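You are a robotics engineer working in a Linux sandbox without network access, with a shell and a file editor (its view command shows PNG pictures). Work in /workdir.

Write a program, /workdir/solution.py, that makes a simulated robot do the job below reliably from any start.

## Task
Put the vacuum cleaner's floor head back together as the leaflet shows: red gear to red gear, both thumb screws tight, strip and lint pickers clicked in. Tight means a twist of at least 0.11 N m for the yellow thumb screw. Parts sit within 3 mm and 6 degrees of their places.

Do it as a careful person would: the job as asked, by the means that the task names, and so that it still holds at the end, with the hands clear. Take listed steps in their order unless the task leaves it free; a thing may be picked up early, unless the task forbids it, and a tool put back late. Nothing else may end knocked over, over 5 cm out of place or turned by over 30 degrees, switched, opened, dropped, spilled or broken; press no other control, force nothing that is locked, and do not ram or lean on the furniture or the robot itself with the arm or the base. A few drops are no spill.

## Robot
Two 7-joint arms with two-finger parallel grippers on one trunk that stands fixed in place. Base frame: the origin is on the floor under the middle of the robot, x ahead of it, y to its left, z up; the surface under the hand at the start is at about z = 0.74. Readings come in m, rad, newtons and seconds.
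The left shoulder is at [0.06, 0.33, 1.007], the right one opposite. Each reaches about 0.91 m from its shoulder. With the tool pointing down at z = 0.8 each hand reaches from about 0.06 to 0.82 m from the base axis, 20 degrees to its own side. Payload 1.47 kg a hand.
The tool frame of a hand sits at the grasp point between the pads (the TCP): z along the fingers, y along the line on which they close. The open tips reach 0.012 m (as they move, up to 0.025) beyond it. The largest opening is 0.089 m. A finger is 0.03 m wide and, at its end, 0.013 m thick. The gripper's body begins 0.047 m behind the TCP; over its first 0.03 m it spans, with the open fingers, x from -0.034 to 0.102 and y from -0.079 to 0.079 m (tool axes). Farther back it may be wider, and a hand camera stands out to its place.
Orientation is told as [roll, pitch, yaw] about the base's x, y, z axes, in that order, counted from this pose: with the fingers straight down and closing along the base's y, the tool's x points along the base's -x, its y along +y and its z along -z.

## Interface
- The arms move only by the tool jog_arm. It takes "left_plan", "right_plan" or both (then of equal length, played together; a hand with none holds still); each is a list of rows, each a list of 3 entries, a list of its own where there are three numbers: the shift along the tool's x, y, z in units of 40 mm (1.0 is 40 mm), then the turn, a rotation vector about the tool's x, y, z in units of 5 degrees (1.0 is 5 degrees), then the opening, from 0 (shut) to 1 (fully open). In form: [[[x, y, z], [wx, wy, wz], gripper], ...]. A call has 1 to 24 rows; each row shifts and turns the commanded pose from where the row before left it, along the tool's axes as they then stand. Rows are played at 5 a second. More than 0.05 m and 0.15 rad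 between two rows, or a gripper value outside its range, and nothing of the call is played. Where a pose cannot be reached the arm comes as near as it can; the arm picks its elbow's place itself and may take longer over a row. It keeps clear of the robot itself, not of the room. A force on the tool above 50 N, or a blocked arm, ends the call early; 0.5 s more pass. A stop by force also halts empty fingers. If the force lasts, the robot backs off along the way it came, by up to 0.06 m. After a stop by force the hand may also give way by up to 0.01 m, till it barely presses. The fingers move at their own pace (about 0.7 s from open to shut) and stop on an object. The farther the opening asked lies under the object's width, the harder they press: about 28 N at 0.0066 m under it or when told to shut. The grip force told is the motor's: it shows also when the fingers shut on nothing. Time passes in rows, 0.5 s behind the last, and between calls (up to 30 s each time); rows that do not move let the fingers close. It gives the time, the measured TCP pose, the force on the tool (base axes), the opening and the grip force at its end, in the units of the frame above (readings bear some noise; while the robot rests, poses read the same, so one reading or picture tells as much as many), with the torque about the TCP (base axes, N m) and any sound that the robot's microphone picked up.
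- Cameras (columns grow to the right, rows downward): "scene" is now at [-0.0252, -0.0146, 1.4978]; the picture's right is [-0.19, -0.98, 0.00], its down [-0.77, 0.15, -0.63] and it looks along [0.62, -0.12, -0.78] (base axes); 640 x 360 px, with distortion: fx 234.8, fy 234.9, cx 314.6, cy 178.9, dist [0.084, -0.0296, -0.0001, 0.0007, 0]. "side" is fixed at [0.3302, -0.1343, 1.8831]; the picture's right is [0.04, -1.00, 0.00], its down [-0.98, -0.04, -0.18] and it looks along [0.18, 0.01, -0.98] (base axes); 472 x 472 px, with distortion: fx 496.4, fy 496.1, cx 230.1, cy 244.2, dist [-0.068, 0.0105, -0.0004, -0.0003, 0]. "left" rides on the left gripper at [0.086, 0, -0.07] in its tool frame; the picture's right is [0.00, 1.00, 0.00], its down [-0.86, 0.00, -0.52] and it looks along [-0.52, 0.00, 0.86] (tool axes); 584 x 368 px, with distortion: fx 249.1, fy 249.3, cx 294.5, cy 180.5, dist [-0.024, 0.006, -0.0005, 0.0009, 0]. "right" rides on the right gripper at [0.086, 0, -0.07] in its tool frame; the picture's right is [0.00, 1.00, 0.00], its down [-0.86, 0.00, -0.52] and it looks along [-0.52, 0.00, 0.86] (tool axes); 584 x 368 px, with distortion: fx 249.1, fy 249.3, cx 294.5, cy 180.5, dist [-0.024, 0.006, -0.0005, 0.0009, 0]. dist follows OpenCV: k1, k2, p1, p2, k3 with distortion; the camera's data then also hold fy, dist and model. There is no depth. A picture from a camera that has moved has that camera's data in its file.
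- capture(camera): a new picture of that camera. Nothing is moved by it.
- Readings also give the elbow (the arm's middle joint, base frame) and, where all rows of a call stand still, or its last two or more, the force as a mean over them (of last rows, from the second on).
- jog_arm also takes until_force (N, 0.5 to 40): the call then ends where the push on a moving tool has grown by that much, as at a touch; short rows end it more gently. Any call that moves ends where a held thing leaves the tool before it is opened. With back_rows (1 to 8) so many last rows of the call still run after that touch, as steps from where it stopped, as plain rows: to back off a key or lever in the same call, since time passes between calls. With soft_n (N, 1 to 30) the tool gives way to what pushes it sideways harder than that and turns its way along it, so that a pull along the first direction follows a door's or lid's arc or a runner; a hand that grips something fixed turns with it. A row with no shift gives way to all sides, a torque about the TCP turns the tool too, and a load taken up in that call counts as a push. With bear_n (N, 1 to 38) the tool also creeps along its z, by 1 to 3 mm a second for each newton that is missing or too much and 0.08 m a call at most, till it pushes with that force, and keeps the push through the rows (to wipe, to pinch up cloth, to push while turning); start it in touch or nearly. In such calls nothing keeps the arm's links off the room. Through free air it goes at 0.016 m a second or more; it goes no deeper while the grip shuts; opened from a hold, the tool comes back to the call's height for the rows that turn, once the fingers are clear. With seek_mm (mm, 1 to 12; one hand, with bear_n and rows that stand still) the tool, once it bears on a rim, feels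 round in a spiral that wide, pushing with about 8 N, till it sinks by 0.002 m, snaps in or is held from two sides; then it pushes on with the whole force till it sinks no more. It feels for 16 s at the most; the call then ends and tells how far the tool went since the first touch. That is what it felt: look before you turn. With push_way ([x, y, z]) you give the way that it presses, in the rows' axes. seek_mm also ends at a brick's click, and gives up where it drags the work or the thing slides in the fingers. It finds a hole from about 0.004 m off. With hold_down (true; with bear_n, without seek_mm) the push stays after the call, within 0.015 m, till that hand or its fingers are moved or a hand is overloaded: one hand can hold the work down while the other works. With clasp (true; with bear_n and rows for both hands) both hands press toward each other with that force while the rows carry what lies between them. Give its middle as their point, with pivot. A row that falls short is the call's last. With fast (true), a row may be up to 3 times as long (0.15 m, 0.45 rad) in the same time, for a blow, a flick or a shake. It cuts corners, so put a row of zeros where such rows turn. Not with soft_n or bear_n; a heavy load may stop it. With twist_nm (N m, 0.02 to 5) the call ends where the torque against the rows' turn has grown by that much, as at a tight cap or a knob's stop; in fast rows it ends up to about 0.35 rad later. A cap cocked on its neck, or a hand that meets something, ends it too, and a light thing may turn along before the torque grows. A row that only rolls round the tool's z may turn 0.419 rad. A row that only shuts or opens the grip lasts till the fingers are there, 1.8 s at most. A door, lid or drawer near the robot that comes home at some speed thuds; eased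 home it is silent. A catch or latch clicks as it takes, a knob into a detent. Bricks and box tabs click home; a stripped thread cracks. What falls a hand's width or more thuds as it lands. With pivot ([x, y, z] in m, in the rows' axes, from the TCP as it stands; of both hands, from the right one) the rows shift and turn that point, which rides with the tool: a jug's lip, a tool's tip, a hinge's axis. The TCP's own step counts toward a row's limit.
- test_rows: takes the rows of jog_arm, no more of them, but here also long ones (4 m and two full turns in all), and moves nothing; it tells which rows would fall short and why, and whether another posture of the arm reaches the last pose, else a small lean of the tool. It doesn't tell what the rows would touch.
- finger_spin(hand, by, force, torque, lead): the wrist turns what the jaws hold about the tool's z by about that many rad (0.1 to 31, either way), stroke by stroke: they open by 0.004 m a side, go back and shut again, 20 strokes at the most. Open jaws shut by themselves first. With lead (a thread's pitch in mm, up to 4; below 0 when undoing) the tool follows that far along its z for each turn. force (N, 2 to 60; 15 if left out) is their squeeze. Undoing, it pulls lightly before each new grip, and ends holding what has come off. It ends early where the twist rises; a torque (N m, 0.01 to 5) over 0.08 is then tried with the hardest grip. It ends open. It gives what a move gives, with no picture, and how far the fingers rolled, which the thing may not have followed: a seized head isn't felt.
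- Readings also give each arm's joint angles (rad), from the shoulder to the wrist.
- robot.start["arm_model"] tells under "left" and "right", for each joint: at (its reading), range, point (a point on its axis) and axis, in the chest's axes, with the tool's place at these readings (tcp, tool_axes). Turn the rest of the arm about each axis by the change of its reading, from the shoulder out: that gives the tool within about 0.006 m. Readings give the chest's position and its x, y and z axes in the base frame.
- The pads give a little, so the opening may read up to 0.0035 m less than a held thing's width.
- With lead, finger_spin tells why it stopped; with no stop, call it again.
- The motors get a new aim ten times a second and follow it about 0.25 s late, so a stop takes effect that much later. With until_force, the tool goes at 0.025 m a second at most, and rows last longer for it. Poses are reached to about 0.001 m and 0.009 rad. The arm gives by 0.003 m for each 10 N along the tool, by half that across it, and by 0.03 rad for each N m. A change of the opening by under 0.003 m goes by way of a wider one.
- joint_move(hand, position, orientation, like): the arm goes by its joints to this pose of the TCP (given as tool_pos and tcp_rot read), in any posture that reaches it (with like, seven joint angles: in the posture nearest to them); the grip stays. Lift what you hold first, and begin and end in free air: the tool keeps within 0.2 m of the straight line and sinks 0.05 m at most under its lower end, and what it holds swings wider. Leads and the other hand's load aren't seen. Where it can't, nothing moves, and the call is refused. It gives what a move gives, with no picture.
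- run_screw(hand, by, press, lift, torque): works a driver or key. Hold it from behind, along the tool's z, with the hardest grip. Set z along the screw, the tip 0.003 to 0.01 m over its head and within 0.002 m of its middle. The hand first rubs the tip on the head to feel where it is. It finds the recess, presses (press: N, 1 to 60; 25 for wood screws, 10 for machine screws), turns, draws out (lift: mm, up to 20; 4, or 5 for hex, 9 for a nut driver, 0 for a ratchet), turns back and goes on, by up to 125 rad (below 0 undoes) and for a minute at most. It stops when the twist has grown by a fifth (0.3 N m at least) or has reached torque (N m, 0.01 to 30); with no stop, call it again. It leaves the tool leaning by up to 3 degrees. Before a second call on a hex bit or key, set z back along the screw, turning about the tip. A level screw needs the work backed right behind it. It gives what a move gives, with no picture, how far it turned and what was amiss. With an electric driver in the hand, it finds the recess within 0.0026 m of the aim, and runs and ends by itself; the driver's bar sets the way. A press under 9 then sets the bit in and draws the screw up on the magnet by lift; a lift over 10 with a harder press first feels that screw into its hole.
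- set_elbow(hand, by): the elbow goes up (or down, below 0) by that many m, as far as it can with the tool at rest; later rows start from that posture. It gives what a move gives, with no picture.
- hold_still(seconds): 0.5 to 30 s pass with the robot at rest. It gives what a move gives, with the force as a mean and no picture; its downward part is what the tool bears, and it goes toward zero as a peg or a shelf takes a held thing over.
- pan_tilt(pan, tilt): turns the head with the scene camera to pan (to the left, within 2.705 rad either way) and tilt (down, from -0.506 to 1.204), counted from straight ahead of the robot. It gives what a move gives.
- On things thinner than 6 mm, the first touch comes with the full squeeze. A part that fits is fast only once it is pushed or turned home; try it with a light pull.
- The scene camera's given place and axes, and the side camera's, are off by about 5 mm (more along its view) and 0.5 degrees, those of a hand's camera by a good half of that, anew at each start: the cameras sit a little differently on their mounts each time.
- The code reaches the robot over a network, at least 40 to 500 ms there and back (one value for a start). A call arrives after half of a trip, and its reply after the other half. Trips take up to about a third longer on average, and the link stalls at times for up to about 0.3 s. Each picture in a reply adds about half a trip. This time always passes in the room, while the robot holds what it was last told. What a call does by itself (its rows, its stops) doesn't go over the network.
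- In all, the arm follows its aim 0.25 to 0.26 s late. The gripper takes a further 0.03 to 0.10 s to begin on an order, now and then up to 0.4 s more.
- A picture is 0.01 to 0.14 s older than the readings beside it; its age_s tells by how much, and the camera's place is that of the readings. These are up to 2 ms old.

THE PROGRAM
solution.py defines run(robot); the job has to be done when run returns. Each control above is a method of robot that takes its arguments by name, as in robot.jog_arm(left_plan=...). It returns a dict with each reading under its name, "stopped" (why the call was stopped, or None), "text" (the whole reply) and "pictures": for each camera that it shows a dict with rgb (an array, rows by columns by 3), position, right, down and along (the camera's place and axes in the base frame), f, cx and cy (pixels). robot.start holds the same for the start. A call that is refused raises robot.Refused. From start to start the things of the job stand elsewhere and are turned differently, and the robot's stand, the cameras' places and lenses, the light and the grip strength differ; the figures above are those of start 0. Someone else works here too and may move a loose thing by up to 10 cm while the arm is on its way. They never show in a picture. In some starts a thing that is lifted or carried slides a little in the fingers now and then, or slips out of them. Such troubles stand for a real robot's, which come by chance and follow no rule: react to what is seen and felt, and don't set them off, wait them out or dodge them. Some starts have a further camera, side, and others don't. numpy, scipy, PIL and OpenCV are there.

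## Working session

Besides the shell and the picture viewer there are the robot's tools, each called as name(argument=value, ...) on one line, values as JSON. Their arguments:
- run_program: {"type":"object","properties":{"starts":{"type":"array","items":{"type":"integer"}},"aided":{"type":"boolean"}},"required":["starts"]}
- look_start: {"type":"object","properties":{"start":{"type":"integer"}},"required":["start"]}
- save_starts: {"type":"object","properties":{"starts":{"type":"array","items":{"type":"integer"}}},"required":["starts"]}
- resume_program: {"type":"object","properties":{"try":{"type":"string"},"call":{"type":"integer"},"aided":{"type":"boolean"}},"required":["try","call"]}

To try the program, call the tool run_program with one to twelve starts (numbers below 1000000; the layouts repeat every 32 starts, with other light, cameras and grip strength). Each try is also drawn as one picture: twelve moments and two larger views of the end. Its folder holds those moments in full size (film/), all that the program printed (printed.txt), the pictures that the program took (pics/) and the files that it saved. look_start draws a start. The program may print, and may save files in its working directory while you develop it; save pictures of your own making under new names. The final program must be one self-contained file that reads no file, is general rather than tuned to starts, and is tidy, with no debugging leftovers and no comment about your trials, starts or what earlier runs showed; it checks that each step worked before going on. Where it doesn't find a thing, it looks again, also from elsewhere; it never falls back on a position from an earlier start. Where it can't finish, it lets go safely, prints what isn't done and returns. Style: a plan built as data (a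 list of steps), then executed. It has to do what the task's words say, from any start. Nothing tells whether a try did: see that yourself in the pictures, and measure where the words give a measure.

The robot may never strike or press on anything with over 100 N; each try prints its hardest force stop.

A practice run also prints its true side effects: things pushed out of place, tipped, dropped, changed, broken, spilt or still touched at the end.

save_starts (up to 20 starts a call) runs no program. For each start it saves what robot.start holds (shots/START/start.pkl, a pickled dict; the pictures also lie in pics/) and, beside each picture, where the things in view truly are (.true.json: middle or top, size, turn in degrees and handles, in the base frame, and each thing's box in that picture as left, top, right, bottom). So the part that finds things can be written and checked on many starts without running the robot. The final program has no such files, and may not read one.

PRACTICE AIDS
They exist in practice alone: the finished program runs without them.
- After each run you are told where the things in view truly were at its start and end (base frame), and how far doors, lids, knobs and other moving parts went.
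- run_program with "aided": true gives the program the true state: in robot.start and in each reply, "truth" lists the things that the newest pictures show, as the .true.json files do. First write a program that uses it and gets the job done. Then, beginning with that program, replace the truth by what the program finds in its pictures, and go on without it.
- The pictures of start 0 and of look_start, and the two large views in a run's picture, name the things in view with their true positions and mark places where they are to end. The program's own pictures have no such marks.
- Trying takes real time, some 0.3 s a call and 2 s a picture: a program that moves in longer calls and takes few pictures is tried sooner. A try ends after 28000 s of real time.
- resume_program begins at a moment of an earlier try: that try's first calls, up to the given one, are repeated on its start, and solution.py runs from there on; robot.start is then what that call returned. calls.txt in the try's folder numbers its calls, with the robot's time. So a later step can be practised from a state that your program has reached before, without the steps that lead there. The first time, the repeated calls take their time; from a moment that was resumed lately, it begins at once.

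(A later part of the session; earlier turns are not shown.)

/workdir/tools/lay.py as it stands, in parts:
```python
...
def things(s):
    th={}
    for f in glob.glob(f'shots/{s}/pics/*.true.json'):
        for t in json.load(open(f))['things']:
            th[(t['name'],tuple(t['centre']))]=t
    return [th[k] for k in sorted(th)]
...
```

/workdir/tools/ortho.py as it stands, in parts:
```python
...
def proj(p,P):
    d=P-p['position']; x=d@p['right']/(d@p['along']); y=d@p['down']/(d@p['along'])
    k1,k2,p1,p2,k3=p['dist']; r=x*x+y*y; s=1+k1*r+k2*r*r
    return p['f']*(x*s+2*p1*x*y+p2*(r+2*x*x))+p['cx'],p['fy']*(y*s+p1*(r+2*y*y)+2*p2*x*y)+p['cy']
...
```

View /workdir/view/a.png

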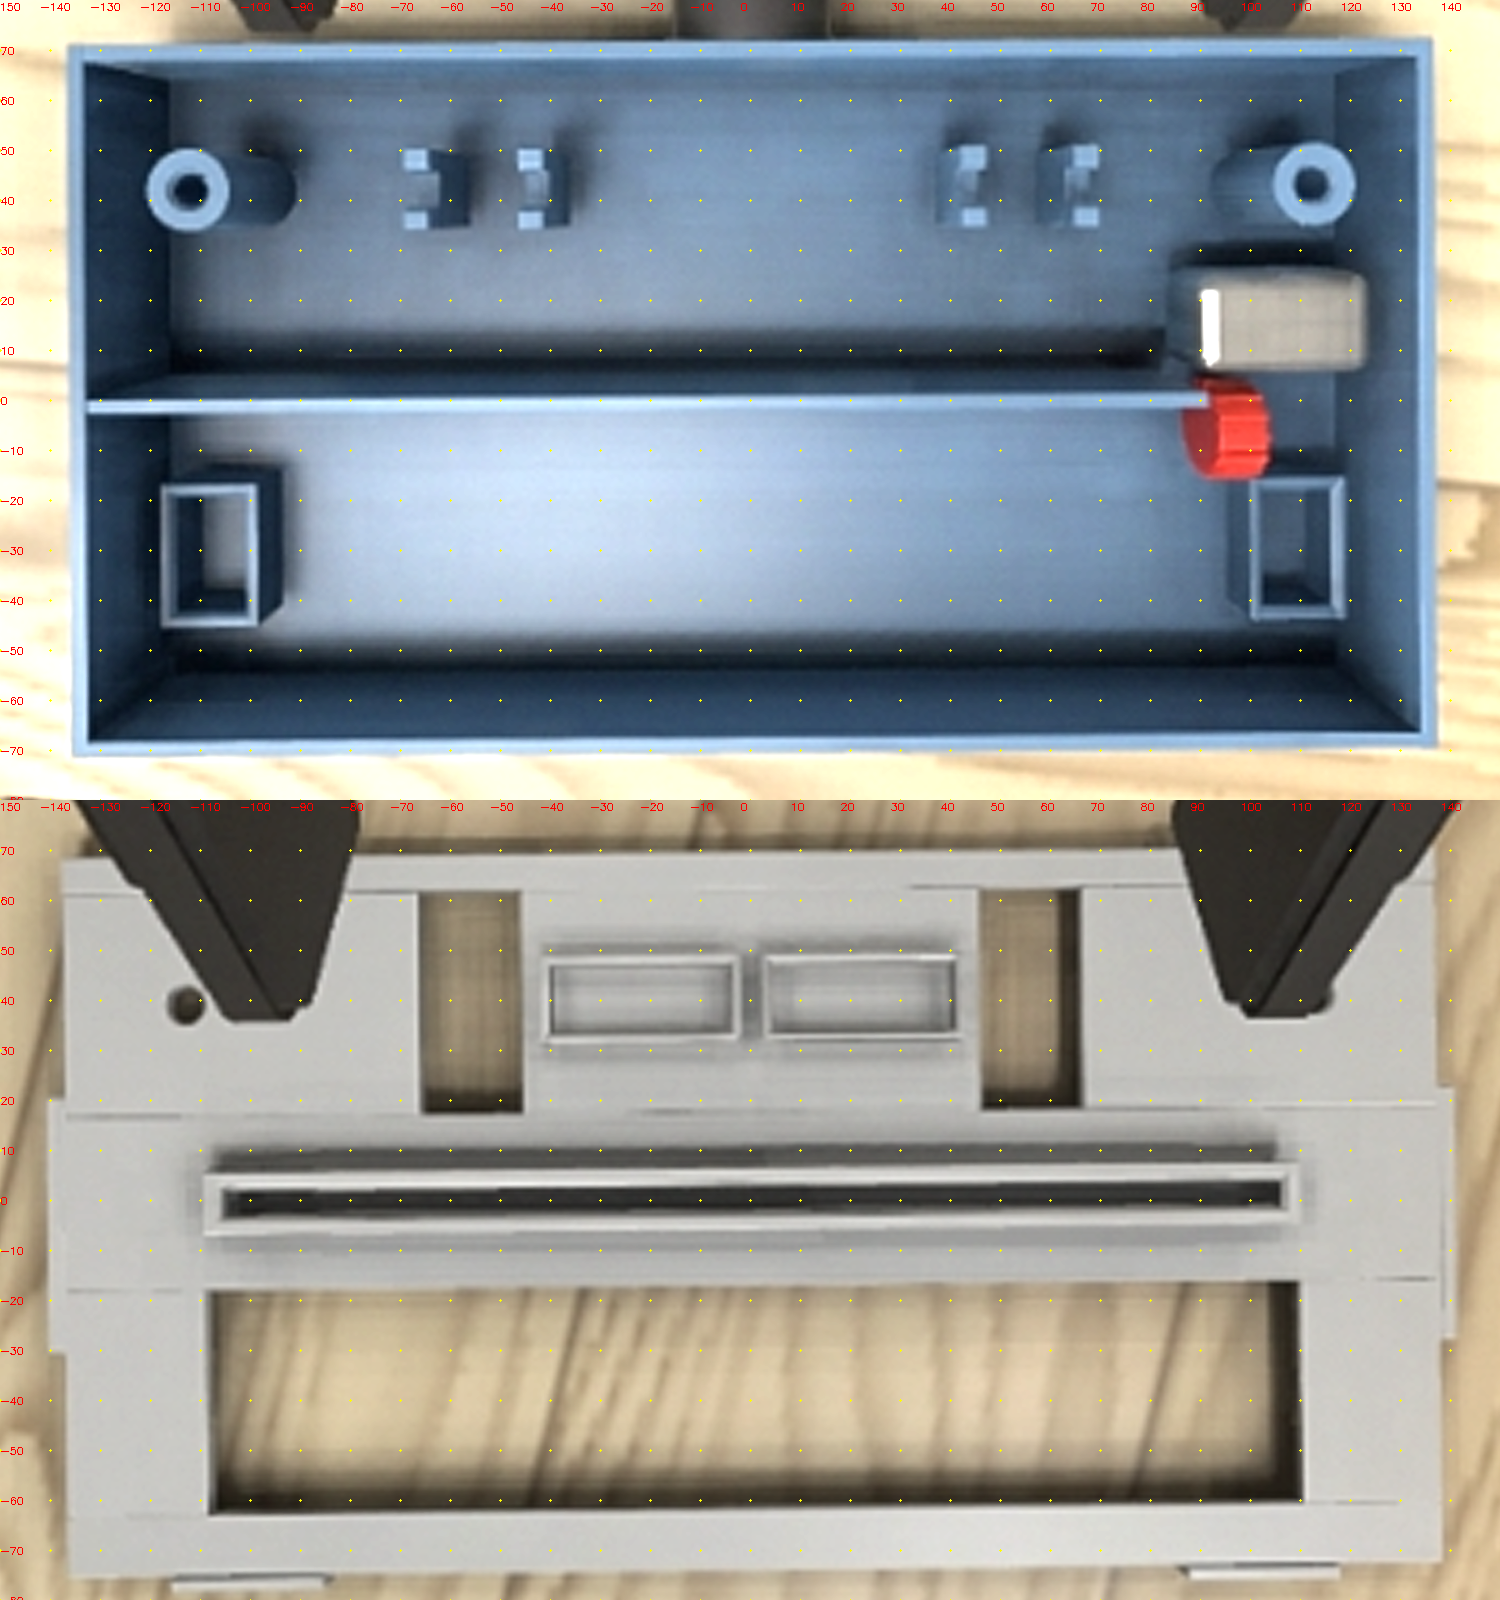

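```bash
cd /workdir; mkdir -p src; cat > src/a_geom.py <<'E'
"""Puts the vacuum cleaner's floor head together, in the order of its leaflet."""
import itertools
from collections import namedtuple

import cv2
import numpy as np
from scipy.spatial.transform import Rotation

MM = 1e-3
UP = np.array([0.0, 0.0, 1.0])


# ------------------------------------------------------------------ poses (4 x 4 matrices)

def pose(position=(0, 0, 0), turn=(0, 0, 0)):
    """A pose from a position (m) and a rotation vector (rad)."""
    out = np.eye(4)
    out[:3, :3] = Rotation.from_rotvec(turn).as_matrix()
    out[:3, 3] = position
    return out


def shift(x=0.0, y=0.0, z=0.0):
    """A shift in millimetres."""
    return pose(np.array([x, y, z], float) * MM)


def turn(x=0.0, y=0.0, z=0.0):
    """A turn given as a rotation vector in degrees."""
    return pose(turn=np.radians([x, y, z]))


def inverse(T):
    out = np.eye(4)
    out[:3, :3] = T[:3, :3].T
    out[:3, 3] = -T[:3, :3].T @ T[:3, 3]
    return out


def apply(T, points):
    return points @ T[:3, :3].T + T[:3, 3]


def turn_of(T):
    return Rotation.from_matrix(T[:3, :3]).as_rotvec()


def yaw_of(T):
    return np.degrees(np.arctan2(T[1, 0], T[0, 0]))


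def wrap(degrees, period=360.0):
    return (degrees + period / 2) % period - period / 2


def gap(A, B):
    """Distance (mm) and angle (degrees) between two poses."""
    return (np.linalg.norm(A[:3, 3] - B[:3, 3]) / MM,
            np.degrees(np.linalg.norm(turn_of(inverse(A) @ B))))


# ------------------------------------------------------------------ shapes

Solid = namedtuple('Solid', 'low high axis edges filled')


def box(x, y, z, edges=True):
    """A box between the given bounds (mm); without edges it only hides and obstructs."""
    bounds = np.sort(np.array([x, y, z], float), axis=1) * MM
    return Solid(bounds[:, 0], bounds[:, 1], None, edges, True)


def rod(axis, centre, radius, span, edges=True, filled=True):
    """A cylinder along a frame axis; centre holds the other two coordinates (mm)."""
    bounds = [(c - radius, c + radius) for c in centre]
    bounds.insert(axis, span)
    return box(*bounds, edges)._replace(axis=axis, filled=filled)


def ring(axis, centre, radius, level):
    """The rim of a round hole."""
    return rod(axis, centre, radius, (level, level), filled=False)


def tray(x, y, z, wall):
    """Four walls round the opening |x| by |y|."""
    return [box((x[0] - wall, x[1] + wall), (y[0] - wall, y[0]), z),
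            box((x[0] - wall, x[1] + wall), (y[1], y[1] + wall), z),
            box((x[0] - wall, x[0]), y, z), box((x[1], x[1] + wall), y, z)]


def fork(x, y, half, slot, z, seat):
    """An upright with a notch in its top."""
    return [box(x, (y - half, y + half), (z[0], seat)),
            box(x, (y - half, y - slot), (seat, z[1])), box(x, (y + slot, y + half), (seat, z[1]))]


class Shape:
    """A union of boxes and cylinders with points sampled along its edges."""

    def __init__(self, solids, pitch=2.0):
        self.solids = solids
        self.pitch = pitch * MM
        self.middle = np.array([(s.low + s.high) / 2 for s in solids])
        self.half = np.array([(s.high - s.low) / 2 for s in solids])
        self.low = (self.middle - self.half).min(axis=0)
        self.high = (self.middle + self.half).max(axis=0)
        self.index, self.unit, self.tangent = self._sample_edges()

    def _spread(self, length):
        count = max(1, int(round(length / self.pitch)))
        return (np.arange(count) + 0.5) / count * 2 - 1

    def _sample_edges(self):
        rows = [np.zeros((0, 7))]
        for i, solid in enumerate(self.solids):
            if not solid.edges:
                continue
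            for axis in range(3) if solid.axis is None else [solid.axis]:
                a, b = (axis + 1) % 3, (axis + 2) % 3
                for side_a, side_b in itertools.product((-1, 1), repeat=2):
                    if solid.axis is None:
                        along = self._spread(2 * self.half[i, axis])
                        unit = np.zeros((len(along), 3))
                        unit[:, axis], unit[:, a], unit[:, b] = along, side_a, side_b
                        tangent, first, second = (np.eye(3)[[k] * len(along)] for k in (axis, a, b))
                    elif solid.filled or side_a > 0:
                        angle = (self._spread(np.pi * self.half[i, a]) + side_b) * np.pi / 2
                        first = np.zeros((len(angle), 3))
                        first[:, a], first[:, b] = np.cos(angle), np.sin(angle)
                        second = np.eye(3)[[axis] * len(angle)]
                        unit, tangent = first + side_a * second, np.cross(second, first)
                    else:
                        continue
                    points = self.middle[i] + unit * self.half[i]
                    q = [self.holds(points + 2e-5 * (m * first + n * second))
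                         for m, n in ((1, 1), (1, -1), (-1, -1), (-1, 1))]
                    sharp = (np.sum(q, axis=0) % 2 == 1) | (not solid.filled)
                    rows.append(np.c_[np.full(len(unit), i), unit, tangent][sharp])
        rows = np.vstack(rows)
        return rows[:, 0].astype(int), rows[:, 1:4], rows[:, 4:]

    def holds(self, points, margin=0.0):
        """Which of the points lie within the shape grown by the margin."""
        inside = np.zeros(len(points), bool)
        for solid, middle, half in zip(self.solids, self.middle, self.half):
            if solid.filled:
                unit = (points - middle) / (half + margin)
                within = (np.abs(unit) <= 1).all(axis=1)
                if solid.axis is not None:
                    within &= (np.delete(unit, solid.axis, axis=1) ** 2).sum(axis=1) <= 1
                inside |= within
        return inside

    def hides(self, points, eye, margin=-3e-5):
        """Which of the points the shape, grown by the margin, hides from the eye."""
        hidden = np.zeros(len(points), bool)
        for solid, middle, half in zip(self.solids, self.middle, self.half):
            if not solid.filled:
                continue
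            start, way = (points - middle) / (half + margin), (eye - points) / (half + margin)
            way[np.abs(way) < 1e-12] = 1e-12
            t1, t2 = (-1 - start) / way, (1 - start) / way
            enter, leave = np.minimum(t1, t2).max(axis=1), np.maximum(t1, t2).min(axis=1)
            if solid.axis is not None:
                s, w = np.delete(start, solid.axis, axis=1), np.delete(way, solid.axis, axis=1)
                a, b = (w * w).sum(axis=1), (s * w).sum(axis=1)
                root = np.sqrt(np.maximum(b * b - a * ((s * s).sum(axis=1) - 1), 0))
                enter, leave = np.maximum(enter, (-b - root) / a), np.minimum(leave, (-b + root) / a)
            hidden |= (leave > np.maximum(enter, 0)) & (enter < 1)
        return hidden

    def samples(self, eye):
        """Solid numbers, unit coordinates and tangents of edges and of outlines of cylinders."""
        index, unit, tangent = [self.index], [self.unit], [self.tangent]
        for i, solid in enumerate(self.solids):
            if solid.axis is None or not (solid.edges and solid.filled):
                continue
            axis = np.eye(3)[solid.axis]
            toward = (eye - self.middle[i]) * (1 - axis)
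            ratio = self.half[i, solid.axis - 1] / max(np.linalg.norm(toward), 1e-9)
            if ratio < 0.9:
                toward /= np.linalg.norm(toward)
                along = self._spread(2 * self.half[i, solid.axis])[:, None] * axis
                for side in (-1, 1):
                    unit.append(along + ratio * toward
                                + side * np.sqrt(1 - ratio ** 2) * np.cross(axis, toward))
                    index.append(np.full(len(along), i))
                    tangent.append(np.tile(axis, (len(along), 1)))
        return np.concatenate(index), np.vstack(unit), np.vstack(tangent)

    def edges(self, eye):
        """Points and tangents of the edges that show from the eye."""
        index, unit, tangent = self.samples(eye)
        points = self.middle[index] + unit * self.half[index]
        seen = ~self.hides(points, eye)
        return points[seen], tangent[seen]
E
cat > src/b_view.py <<'E'


# ------------------------------------------------------------------ the hand

FULL_OPENING = 89.0


def tip_reach(opening):
    """How far (mm) the finger tips stand beyond the TCP at this opening (mm)."""
    return float(np.sqrt(55.0 ** 2 - (opening / 2 - 9.0) ** 2) - 30.0)


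def hand_shape(opening):
    """Fingers, their links, the gripper's body and its camera, in the tool frame."""
    tip, inner = tip_reach(opening), opening / 2
    solids = [box((-34, 102), (-45, 45), (-110, -47), False)]
    for side in (-1, 1):
        solids += [box((-16, 16), (side * inner, side * (inner + 13)), (tip - 40, tip), False),
                   box((-18, 18), (side * inner, side * (inner + 36)), (-70, tip - 36), False)]
    return Shape(solids)


# ------------------------------------------------------------------ pictures

class View:
    """A picture with its camera's model."""

    def __init__(self, picture, mount=None, tool=None, opening=None):
        self.rgb = np.asarray(picture['rgb'])
        self.focal = np.array([picture['f'], picture.get('fy', picture['f'])], float)
        self.centre = np.array([picture['cx'], picture['cy']], float)
        self.dist = np.array(picture.get('dist', np.zeros(5)), float)
        self.told = np.eye(4)
        axes = np.array([picture['right'], picture['down'], picture['along']], float).T
        self.told[:3, :3] = Rotation.from_matrix(axes).as_matrix()
        self.told[:3, 3] = picture['position']
        self.mount = np.eye(4) if mount is None else mount
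        self.tool = tool
        self.hand = None if tool is None else hand_shape(opening)
        light = np.log(cv2.GaussianBlur(self.rgb.astype(np.float32), (0, 0), 0.6) + 12.0)
        red, green, blue = light[..., 0], light[..., 1], light[..., 2]
        self.tones = np.dstack([(red + 2 * green + blue) / 4, red - blue, green - (red + blue) / 2])

    @property
    def camera(self):
        return self.told @ self.mount

    def pixels(self, points):
        """Pixels of points given in the camera's frame."""
        depth = np.maximum(points[..., 2], 1e-3)
        x, y = np.clip(points[..., 0] / depth, -2, 2), np.clip(points[..., 1] / depth, -2, 2)
        k1, k2, p1, p2, k3 = self.dist
        r = x * x + y * y
        bounded = np.minimum(r, 2.5)
        radial = 1 + bounded * (k1 + bounded * (k2 + bounded * k3))
        return np.stack([x * radial + 2 * p1 * x * y + p2 * (r + 2 * x * x),
                         y * radial + 2 * p2 * x * y + p1 * (r + 2 * y * y)], -1) * self.focal + self.centre

    def project(self, points):
        return self.pixels(apply(inverse(self.camera), points))

    def on_plane(self, pixels, height):
        """Where the rays through these pixels meet the level plane at this height."""
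        matrix = np.array([[self.focal[0], 0, self.centre[0]], [0, self.focal[1], self.centre[1]], [0, 0, 1]])
        flat = cv2.undistortPoints(np.asarray(pixels, float).reshape(-1, 1, 2), matrix, self.dist)[:, 0]
        camera = self.camera
        rays = np.c_[flat, np.ones(len(flat))] @ camera[:3, :3].T
        return camera[:3, 3] + rays * ((height - camera[2, 3]) / np.minimum(rays[:, 2:], -1e-3))

    def within(self, pixels, border=3):
        rows, columns = self.rgb.shape[:2]
        return ((pixels >= border) & (pixels < (columns - 1 - border, rows - 1 - border))).all(axis=-1)

    def clear(self, points, others=()):
        """Which points are in the picture and hidden by neither the hand nor the other things."""
        eye = self.camera[:3, 3]
        free = self.within(self.project(points))
        for shape, where in list(others) + ([(self.hand, self.tool)] if self.hand else []):
            back = inverse(where)
            free[free] = ~shape.hides(apply(back, points[free]), apply(back, eye), 0.8 * MM)
        return free

    def read(self, image, pixels):
        """The image's values at these pixels, between pixels too."""
        flat = pixels.reshape(-1, 2).astype(np.float32)
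        padded = np.resize(flat, (len(flat) // 512 + 1, 512, 2)) if len(flat) else np.zeros((1, 1, 2), np.float32)
        values = cv2.remap(image, padded, None, cv2.INTER_CUBIC, borderMode=cv2.BORDER_REPLICATE)
        return values.reshape((-1,) + image.shape[2:])[:len(flat)].reshape(pixels.shape[:-1] + image.shape[2:])

    def edges(self, shape, where, others=()):
        """Visible edge points of a shape (in its own frame), their pixels and their normals."""
        points, tangents = shape.edges(apply(inverse(where), self.camera[:3, 3]))
        free = self.clear(apply(where, points), others)
        points, tangents = points[free], tangents[free]
        pixels = self.project(apply(where, points))
        along = self.project(apply(where, points + 1e-4 * tangents)) - pixels
        along /= np.maximum(np.linalg.norm(along, axis=1, keepdims=True), 1e-9)
        return points, pixels, np.c_[-along[:, 1], along[:, 0]]

    def nearest_steps(self, pixels, normals, reach):
        """Offset and strength of the best step in tone or hue along each normal."""
        offsets = np.arange(-np.ceil(reach) - 1.5, np.ceil(reach) + 1.6, 0.5)
        line = pixels[:, None] + offsets[:, None] * normals[:, None]
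        along = np.c_[normals[:, 1], -normals[:, 0]][:, None]
        profile = sum(self.read(self.tones, line + k * along) for k in (-1, 0, 1)) / 3
        slope = np.linalg.norm((profile[:, 2:] - profile[:, :-2]) * (1.0, 1.5, 1.5), axis=2)
        before, middle, after, offsets = slope[:, :-2], slope[:, 1:-1], slope[:, 2:], offsets[2:-2]
        score = np.sqrt(middle) * (middle >= before) * (middle > after) * np.exp(-(offsets / reach) ** 2)
        best = np.arange(len(pixels)), score.argmax(axis=1)
        bend = np.minimum(before[best] - 2 * middle[best] + after[best], -1e-9)
        offset = offsets[best[1]] + np.clip(0.25 * (before[best] - after[best]) / bend, -0.25, 0.25)
        return offset, middle[best] * (score[best] > 0)
E
cat > tools/dimfit.py <<'E'
import sys,pickle,numpy as np,cv2
exec(open('/workdir/src/a_geom.py').read()+open('/workdir/src/b_view.py').read())
from scipy.spatial.transform import Rotation as Rot
def load(f,hand=None,mount=None):
    d=pickle.load(open(f,'rb')); r=d['read']
    if hand is None: hand=min(('left','right'),key=lambda h:np.linalg.norm(np.array(r[h+'_tool_pos'])-d['position']))
    T=np.eye(4); T[:3,:3]=Rot.from_euler('xyz',r[hand+'_tcp_rot']).as_matrix()@np.diag([-1,1,-1.]); T[:3,3]=r[hand+'_tool_pos']
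    v=View(d,mount,T,r[hand+'_grip_width']*1e3); v.name=f.split('/')[-1][:-4]; v.side=hand; v.read_=r
    return v
def P6(x): return pose(np.array(x[:3])*MM,np.radians(x[3:6]))
def dimfit(views,things,par,free,radii=(6,4,3,2,1.5,1.2,1.2,1.2),prior={},verbose=True):
    """things: list of (solids_fn(par), pose_fn(par), pitch); mounts par['mr*'],par['ml*']"""
    par=dict(par); par0=dict(par)
    def mount(p,v): return P6([p.get('m'+v.side[0]+str(i),0) for i in range(6)])
    for rad in radii:
        obs=[]
        shapes=[Shape(f(par),pit) for f,_,pit in things]; poses=[g(par) for _,g,_ in things]
        for v in views:
            v.mount=mount(par,v); v.dbg=[]
            for k,(sh,T) in enumerate(zip(shapes,poses)):
                eye=apply(inverse(T),v.camera[:3,3]); idx,un,tg=sh.samples(eye); pts=sh.middle[idx]+un*sh.half[idx]
                ok=~sh.hides(pts,eye)&v.clear(apply(T,pts),[(s,t) for j,(s,t) in enumerate(zip(shapes,poses)) if j!=k])
                idx,un,tg,pts=idx[ok],un[ok],tg[ok],pts[ok]
                if len(pts)==0: continue
                px=v.project(apply(T,pts)); al=v.project(apply(T,pts+1e-4*tg))-px; al/=np.linalg.norm(al,axis=1)[:,None]+1e-12; n=np.c_[-al[:,1],al[:,0]]
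                off,st=v.nearest_steps(px,n,rad); w=np.clip((st-0.015)/0.08,0,1)
                obs.append((v,k,idx,un,px+off[:,None]*n,n,w)); v.dbg.append((px,px+off[:,None]*n,w,off))
        W=np.concatenate([o[-1] for o in obs])
        def res(p):
            G=[]
            for f,g,_ in things:
                so=f(p); G.append((np.array([(s.low+s.high)/2 for s in so]),np.array([(s.high-s.low)/2 for s in so]),g(p)))
            out=[]
            for v,k,idx,un,tgt,n,w in obs:
                m,h,T=G[k]; c=apply(inverse(v.told@mount(p,v))@T,m[idx]+un*h[idx])
                px=(v.pixels(c)-v.centre)*(1+p.get('f'+v.side[0],0)/100)+v.centre
                out.append(((px-tgt)*n).sum(1))
            return np.concatenate(out)
        r0=res(par); J=np.array([(res({**par,k:par[k]+0.01})-r0)/0.01 for k in free]).T
        dx=np.zeros(len(free)); pw=np.array([1/prior.get(k,3.0)**2 for k in free])*0.3; d0=np.array([par[k]-par0[k] for k in free])
        for it in range(8):
            r=r0+J@dx; w=W/(1+(r/max(0.3,rad/5))**2)
            H=J.T@(J*w[:,None])+np.diag(pw); dx=np.linalg.solve(H,-J.T@(w*r0)-pw*d0)
        for k,d in zip(free,dx): par[k]+=d
    r=r0+J@dx; sd=np.sqrt(np.diag(np.linalg.inv(H)))*0.5
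    if verbose:
        print('n',len(r),'med|r|',np.median(np.abs(r[W>0.5])).round(3),'in',(np.abs(r[W>.5])<0.7).mean().round(2))
        print(', '.join(f'{k}={par[k]:.2f}'+(f'(±{s:.1f})' if s>0.15 else '') for k,s in zip(free,sd)))
    return par
def draw(v,s=3,crop=None,gain=1.3):
    im=cv2.resize(np.clip(v.rgb[:,:,::-1]*gain,0,255).astype('uint8'),None,fx=s,fy=s,interpolation=cv2.INTER_CUBIC)
    for px,t,w,off in v.dbg:
        for p,ww,o in zip(px,w,off):
            cv2.circle(im,tuple(np.round(((p+.5)*s-.5)*16).astype(int)),12,(0,255,0) if ww>.2 and abs(o)<.7 else (0,0,255),-1,cv2.LINE_AA,4)
    if crop: im=im[crop[1]*s:crop[3]*s,crop[0]*s:crop[2]*s]
    return im
E
cat > tools/fit_h.py <<'E'
exec(open('/workdir/tools/dimfit.py').read())
import glob
def housing(p):
    g=lambda k:p[k]
    so=[box((-g('L'),g('L')),(-g('W'),g('W')),(0,g('fl')))]+tray((-g('Li'),g('Li')),(-g('Wi'),g('Wi')),(g('fl'),g('H')),3)
    so[1]=box((-g('L'),g('L')),(-g('W'),-g('Wi')),(g('fl'),g('H')));so[2]=box((-g('L'),g('L')),(g('Wi'),g('W')),(g('fl'),g('H')))
    so[3]=box((-g('L'),-g('Li')),(-g('Wi'),g('Wi')),(g('fl'),g('H')));so[4]=box((g('Li'),g('L')),(-g('Wi'),g('Wi')),(g('fl'),g('H')))
    so+=[box((-g('Li'),g('dx')),(g('dy0'),g('dy1')),(g('fl'),g('dz')))]
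    for s in(-1,1):
        so+=tray((s*g('sx')-g('sa'),s*g('sx')+g('sa')),(g('sy')-g('sb'),g('sy')+g('sb')),(g('fl'),g('sz')),g('sw'))
        so+=[rod(2,(s*g('bx'),g('by')),g('br'),(g('fl'),g('bz'))),ring(2,(s*g('bx'),g('by')),g('bh'),g('bz'))]
        for t in(-1,1):
            so+=fork((s*g('fx')+t*g('fi'),s*g('fx')+t*g('fo')),g('fy'),g('fh'),g('fs'),(g('fl'),g('fz')),g('fb'))
    so+=[rod(0,(g('gy'),g('gz')),g('gr'),(g('gx0'),g('gx1'))),box((g('mx0'),g('mx1')),(g('my0'),g('my1')),(g('fl'),g('mz')),False),rod(1,(0,g('nz')),g('nr'),(g('W'),g('ny')))]
    return so
par=dict(L=135,W=70,Li=132,Wi=67,fl=4,H=34,dx=92,dy0=-1.5,dy1=1.5,dz=32,sx=116,sy=-32,sa=7.6,sb=12.6,sz=18,sw=2,bx=112,by=42,br=8,bh=3.3,bz=34,fx=56,fi=9,fo=14,fy=42,fh=8,fs=3.8,fz=31,fb=23,gy=-7,gz=15,gr=10,gx0=96,gx1=106,mx0=92,mx1=126,my0=6,my1=27,mz=28,nz=17,nr=16,ny=134,
 X=510.1,Y=-123.8,Z=740,A=-85,fr=0,**{f'mr{i}':0 for i in range(6)})
if __name__=='__main__':
    V=[load(f) for f in sorted(glob.glob('/workdir/runs/005_start0/H_*.pkl'))]
    th=[(housing,lambda p:shift(p['X'],p['Y'],p['Z'])@turn(z=p['A']),2)]
    base=['X','Y','A']+[f'mr{i}' for i in range(6)]
    par=dimfit(V,th,par,base)
    par=dimfit(V,th,par,[k for k in par if k[:2] not in('mx','my','mz') and k not in('Z','fr')],radii=(4,3,3,2,2,1.5,1.5,1.2,1.2))
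    par=dimfit(V,th,par,[k for k in par if k[:2] not in('mx','my','mz')],radii=(1.5,1.5,1.2,1.2))
    pickle.dump(par,open('/workdir/view/h.pkl','wb'))
    cv2.imwrite('/workdir/view/a.png',np.vstack([draw(V[0],3,(170,0,584,240)),draw(V[4],3,(170,40,584,280))]))
E
time python3 tools/fit_h.py
```

```text
Traceback (most recent call last):
  File "/workdir/tools/fit_h.py", line 22, in <module>
    par=dimfit(V,th,par,base)
  File "<string>", line 28, in dimfit
ValueError: need at least one array to concatenate

real	0m3.047s
user	0m2.292s
sys	0m0.304s
```

View /workdir/view/a.png

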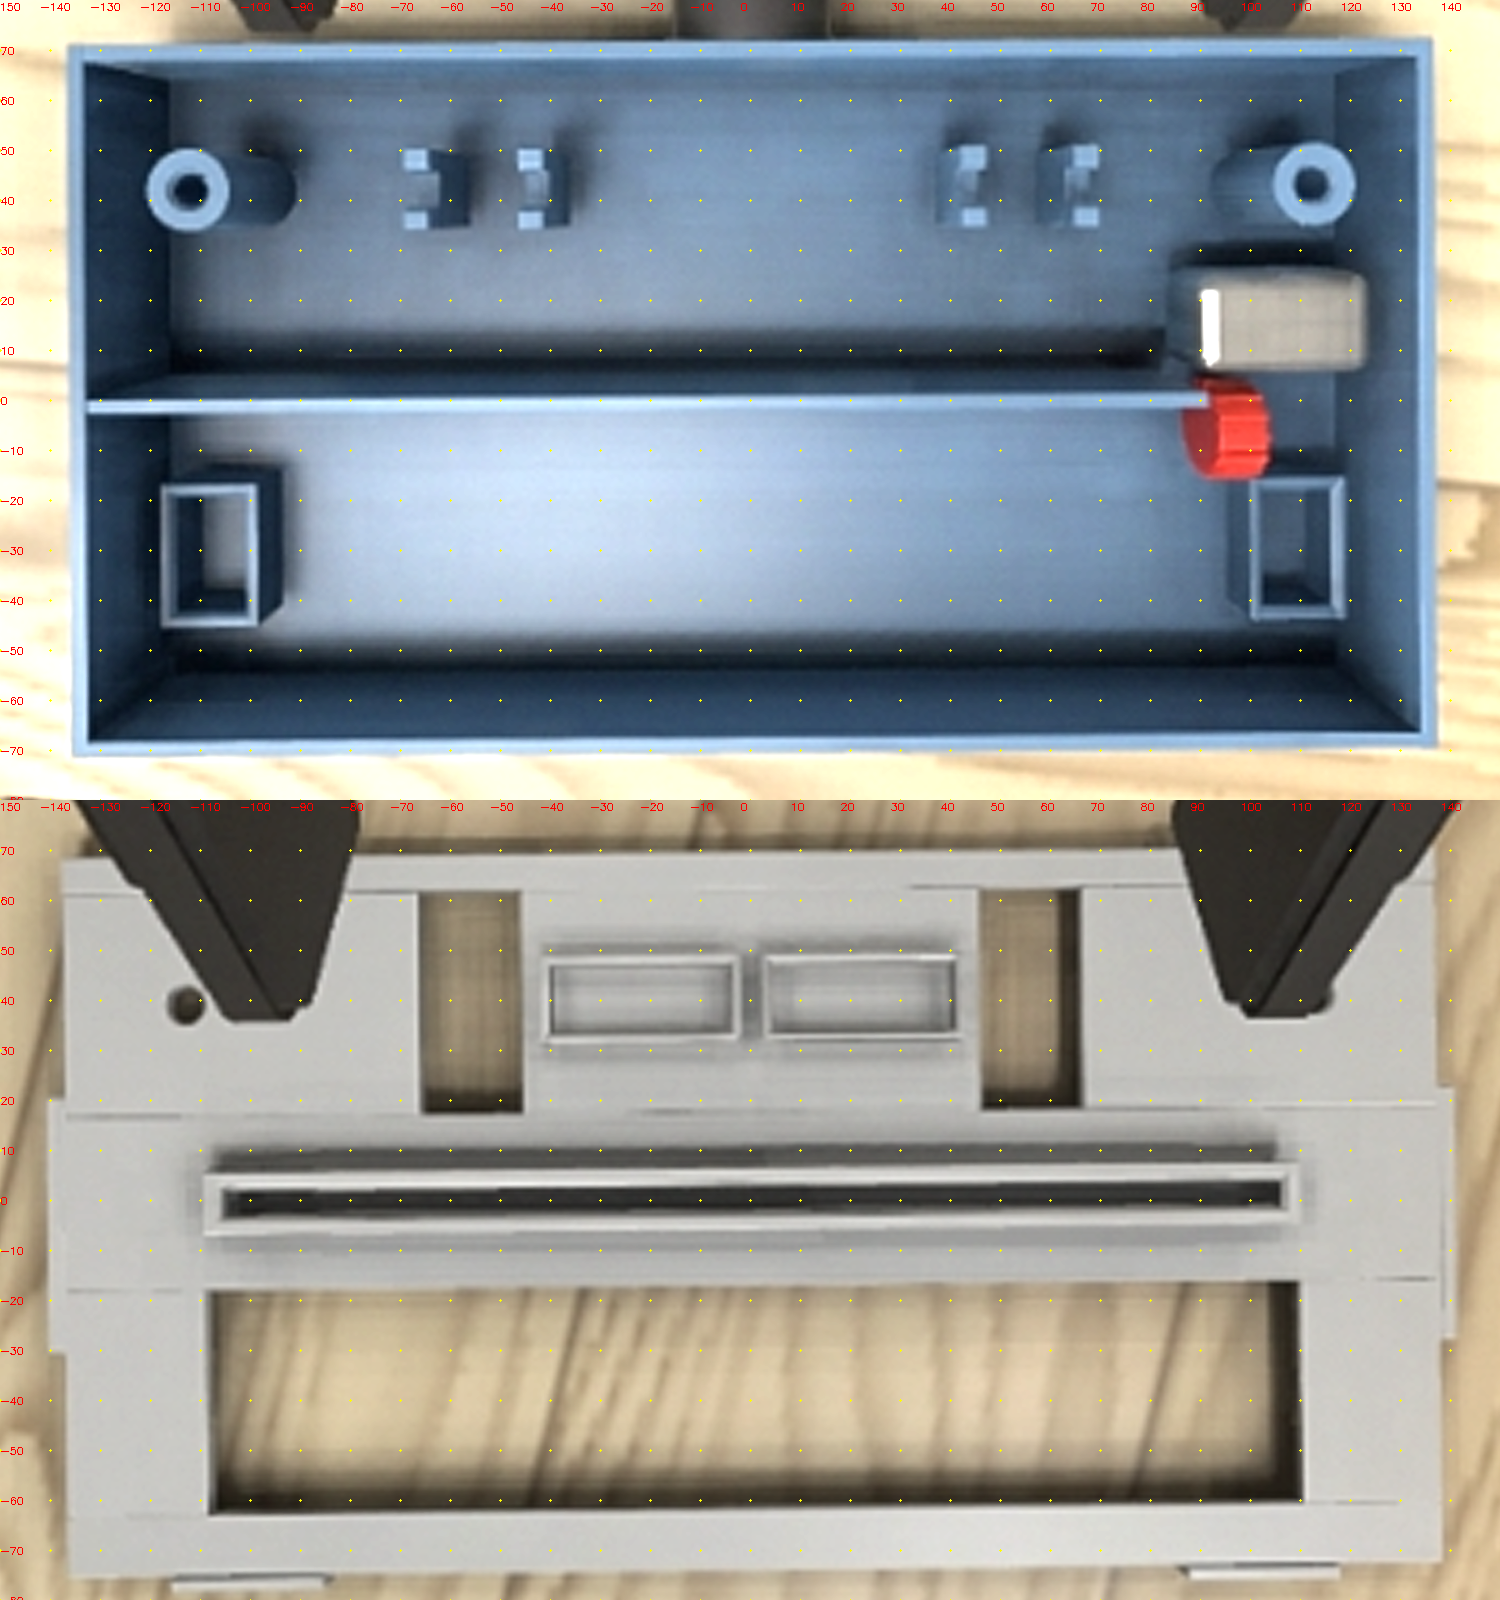

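```bash
cd /workdir; sed -i 's/box((-34, 102), (-45, 45), (-110, -47), False)/box((-34, 34), (-45, 45), (-110, -47), False)/' src/b_view.py; sed -i 's/Fingers, their links, the gripper.s body and its camera, in the tool frame./Fingers, their links and the gripper'"'"'s body, in the tool frame./' src/b_view.py; rm view/a.png; time python3 tools/fit_h.py
```

```text
n 16250 med|r| 0.596 in 0.57
X=512.97, Y=-123.22, A=-84.86, mr0=1.29, mr1=1.09, mr2=2.56, mr3=-0.21, mr4=-0.19, mr5=0.20
n 15795 med|r| 0.189 in 0.91
L=134.81, W=70.34, Li=131.44, Wi=67.00, fl=5.84, H=35.05, dx=89.79, dy0=-2.43, dy1=0.44, dz=35.44, sx=116.83, sy=-33.45, sa=7.46, sb=12.35, sz=16.91, sw=2.88, bx=110.96, by=41.53, br=8.13, bh=2.95, bz=35.42, fx=54.92, fi=8.72, fo=13.60, fy=41.45, fh=7.85, fs=3.62, fz=35.35, fb=28.38, gy=-8.58, gz=21.53, gr=9.21, gx0=93.84, gx1=104.40, nz=19.15, nr=16.35, ny=130.28, X=513.07, Y=-123.18, A=-84.85, mr0=1.31, mr1=1.93, mr2=1.63, mr3=0.02, mr4=-0.17, mr5=0.18
n 15766 med|r| 0.194 in 0.91
L=134.81, W=70.34, Li=131.45, Wi=67.01, fl=5.84(±0.9), H=35.03(±0.9), dx=89.78, dy0=-2.43, dy1=0.45, dz=35.44(±0.9), sx=116.83, sy=-33.48, sa=7.46, sb=12.36, sz=16.89(±0.9), sw=2.87, bx=110.97, by=41.53, br=8.13, bh=2.83, bz=35.42(±0.9), fx=54.92, fi=8.72, fo=13.59, fy=41.45, fh=7.86, fs=3.63, fz=35.35(±0.9), fb=28.37(±0.9), gy=-8.58, gz=21.60(±0.9), gr=9.22, gx0=93.83, gx1=104.37, nz=19.15(±0.9), nr=16.36, ny=130.27, X=513.08, Y=-123.18, Z=740.02(±0.9), A=-84.85, fr=-0.13, mr0=1.31, mr1=1.95, mr2=1.82, mr3=0.02, mr4=-0.17, mr5=0.18
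real	0m29.183s
user	0m31.234s
sys	0m0.136s
```

View /workdir/view/a.png

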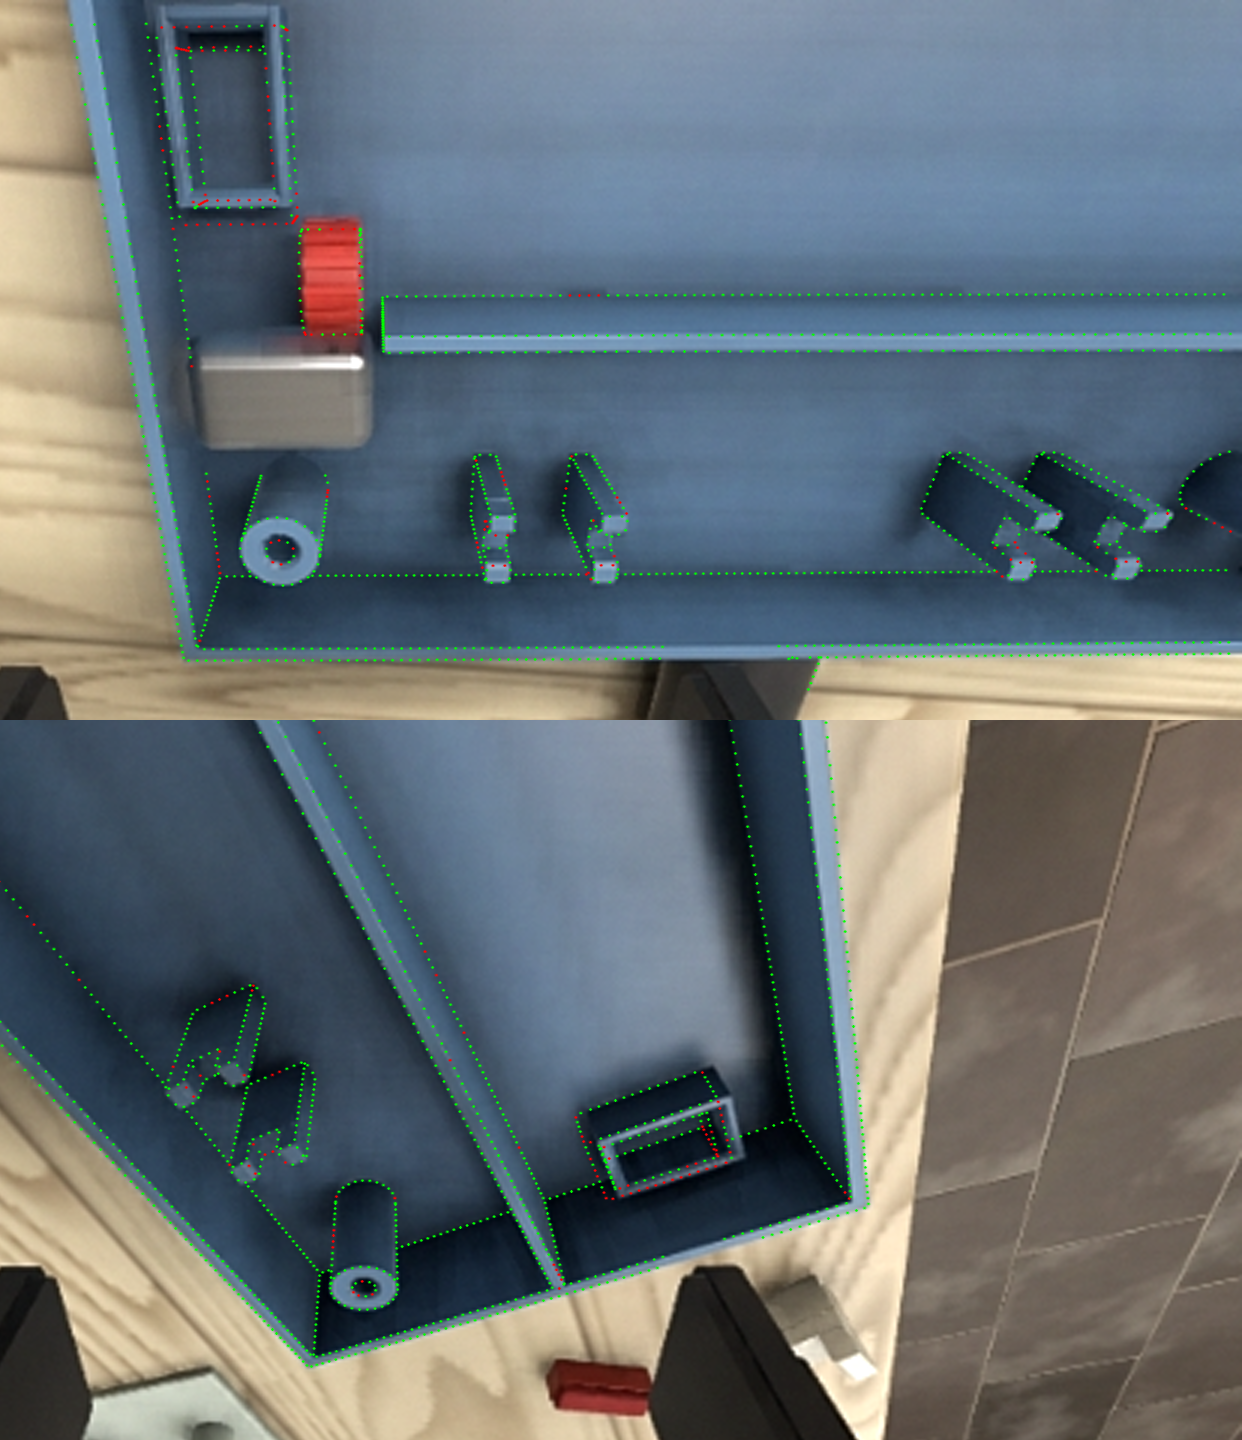

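```bash
cd /workdir; cat > tools/fit_h2.py <<'E'
__name__='x'
exec(open('/workdir/tools/fit_h.py').read())
par=pickle.load(open('view/h.pkl','rb'))
V=[load(f) for f in sorted(glob.glob('/workdir/runs/005_start0/H_*.pkl'))]
th=[(housing,lambda p:shift(p['X'],p['Y'],p['Z'])@turn(z=p['A']),2)]
par.update(sy=-35.5,sz=18.5,sw=2.2,sx=116,sa=7.6,sb=12.6,gy=-10,gr=10,bh=3.3,fr=0)
par=dimfit(V,th,par,[k for k in par if k[:2] not in('mx','my','mz') and k not in('Z',)],radii=(2,1.5,1.5,1.2,1.2,1.2))
pickle.dump(par,open('/workdir/view/h2.pkl','wb'))
cv2.imwrite('/workdir/view/a.png',np.hstack([draw(V[0],5,(200,0,320,130)),draw(V[4],5,(340,130,460,260))]))
for v in V:
    print(v.name,end=' '); q=dimfit([v],th,par,['X','Y','Z','A'],radii=(1.5,1.2),verbose=False); print(*[f'{k} {q[k]-par[k]:.2f}' for k in 'XYZA'], np.round((inverse(v.tool)@v.told)[:3,3]*1e3,2), np.round(np.degrees(turn_of(inverse(v.tool)@v.told)),2))
E
time python3 tools/fit_h2.py
```

```text
n 15797 med|r| 0.194 in 0.92
L=134.81, W=70.34, Li=131.45, Wi=67.00, fl=5.85, H=35.03, dx=89.78, dy0=-2.43, dy1=0.45, dz=35.44, sx=116.85, sy=-36.45, sa=7.39, sb=12.40, sz=16.87, sw=2.96, bx=110.96, by=41.53, br=8.13, bh=2.85, bz=35.41, fx=54.92, fi=8.72, fo=13.60, fy=41.44, fh=7.86, fs=3.63, fz=35.34, fb=28.37, gy=-10.15, gz=22.50, gr=9.29, gx0=93.82, gx1=104.18, nz=19.15, nr=16.35, ny=130.27, X=513.07, Y=-123.18, A=-84.85, fr=-0.10, mr0=1.31, mr1=1.93, mr2=1.77, mr3=0.02, mr4=-0.17, mr5=0.18
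H_o0 X -0.13 Y -0.03 Z 0.09 A -0.01 [ 86.57   0.31 -71.4 ] [-24.5  -24.42  87.49]
H_o1 X 0.13 Y 0.03 Z -0.05 A -0.02 [ 86.42   0.28 -71.4 ] [-24.46 -24.37  87.54]
H_o2 X 0.04 Y 0.06 Z -0.16 A -0.01 [ 86.72   0.21 -71.5 ] [-24.47 -24.39  87.56]
H_s0 X -0.00 Y 0.14 Z -0.02 A -0.04 [ 86.67  -0.16 -71.54] [-24.55 -24.33  87.58]
H_s1 X -0.05 Y 0.15 Z -0.09 A -0.00 [ 86.3    0.68 -71.37] [-24.48 -24.52  87.53]
H_t0 X 0.07 Y 0.04 Z 0.11 A 0.01 [ 87.48   0.42 -71.01] [-24.53 -24.44  87.5 ]
H_t1 X -0.09 Y 0.06 Z 0.02 A -0.00 [ 87.26   0.21 -70.8 ] [-24.54 -24.44  87.52]
H_t2 X 0.09 Y -0.17 Z 0.26 A 0.03 [ 87.31  -0.   -71.23] [-24.46 -24.42  87.48]
H_top X 0.06 Y -0.13 Z 0.03 A 0.01 [ 87.56  -0.17 -70.85] [-24.55 -24.44  87.51]
real	0m25.538s
user	0m26.404s
sys	0m0.232s
```

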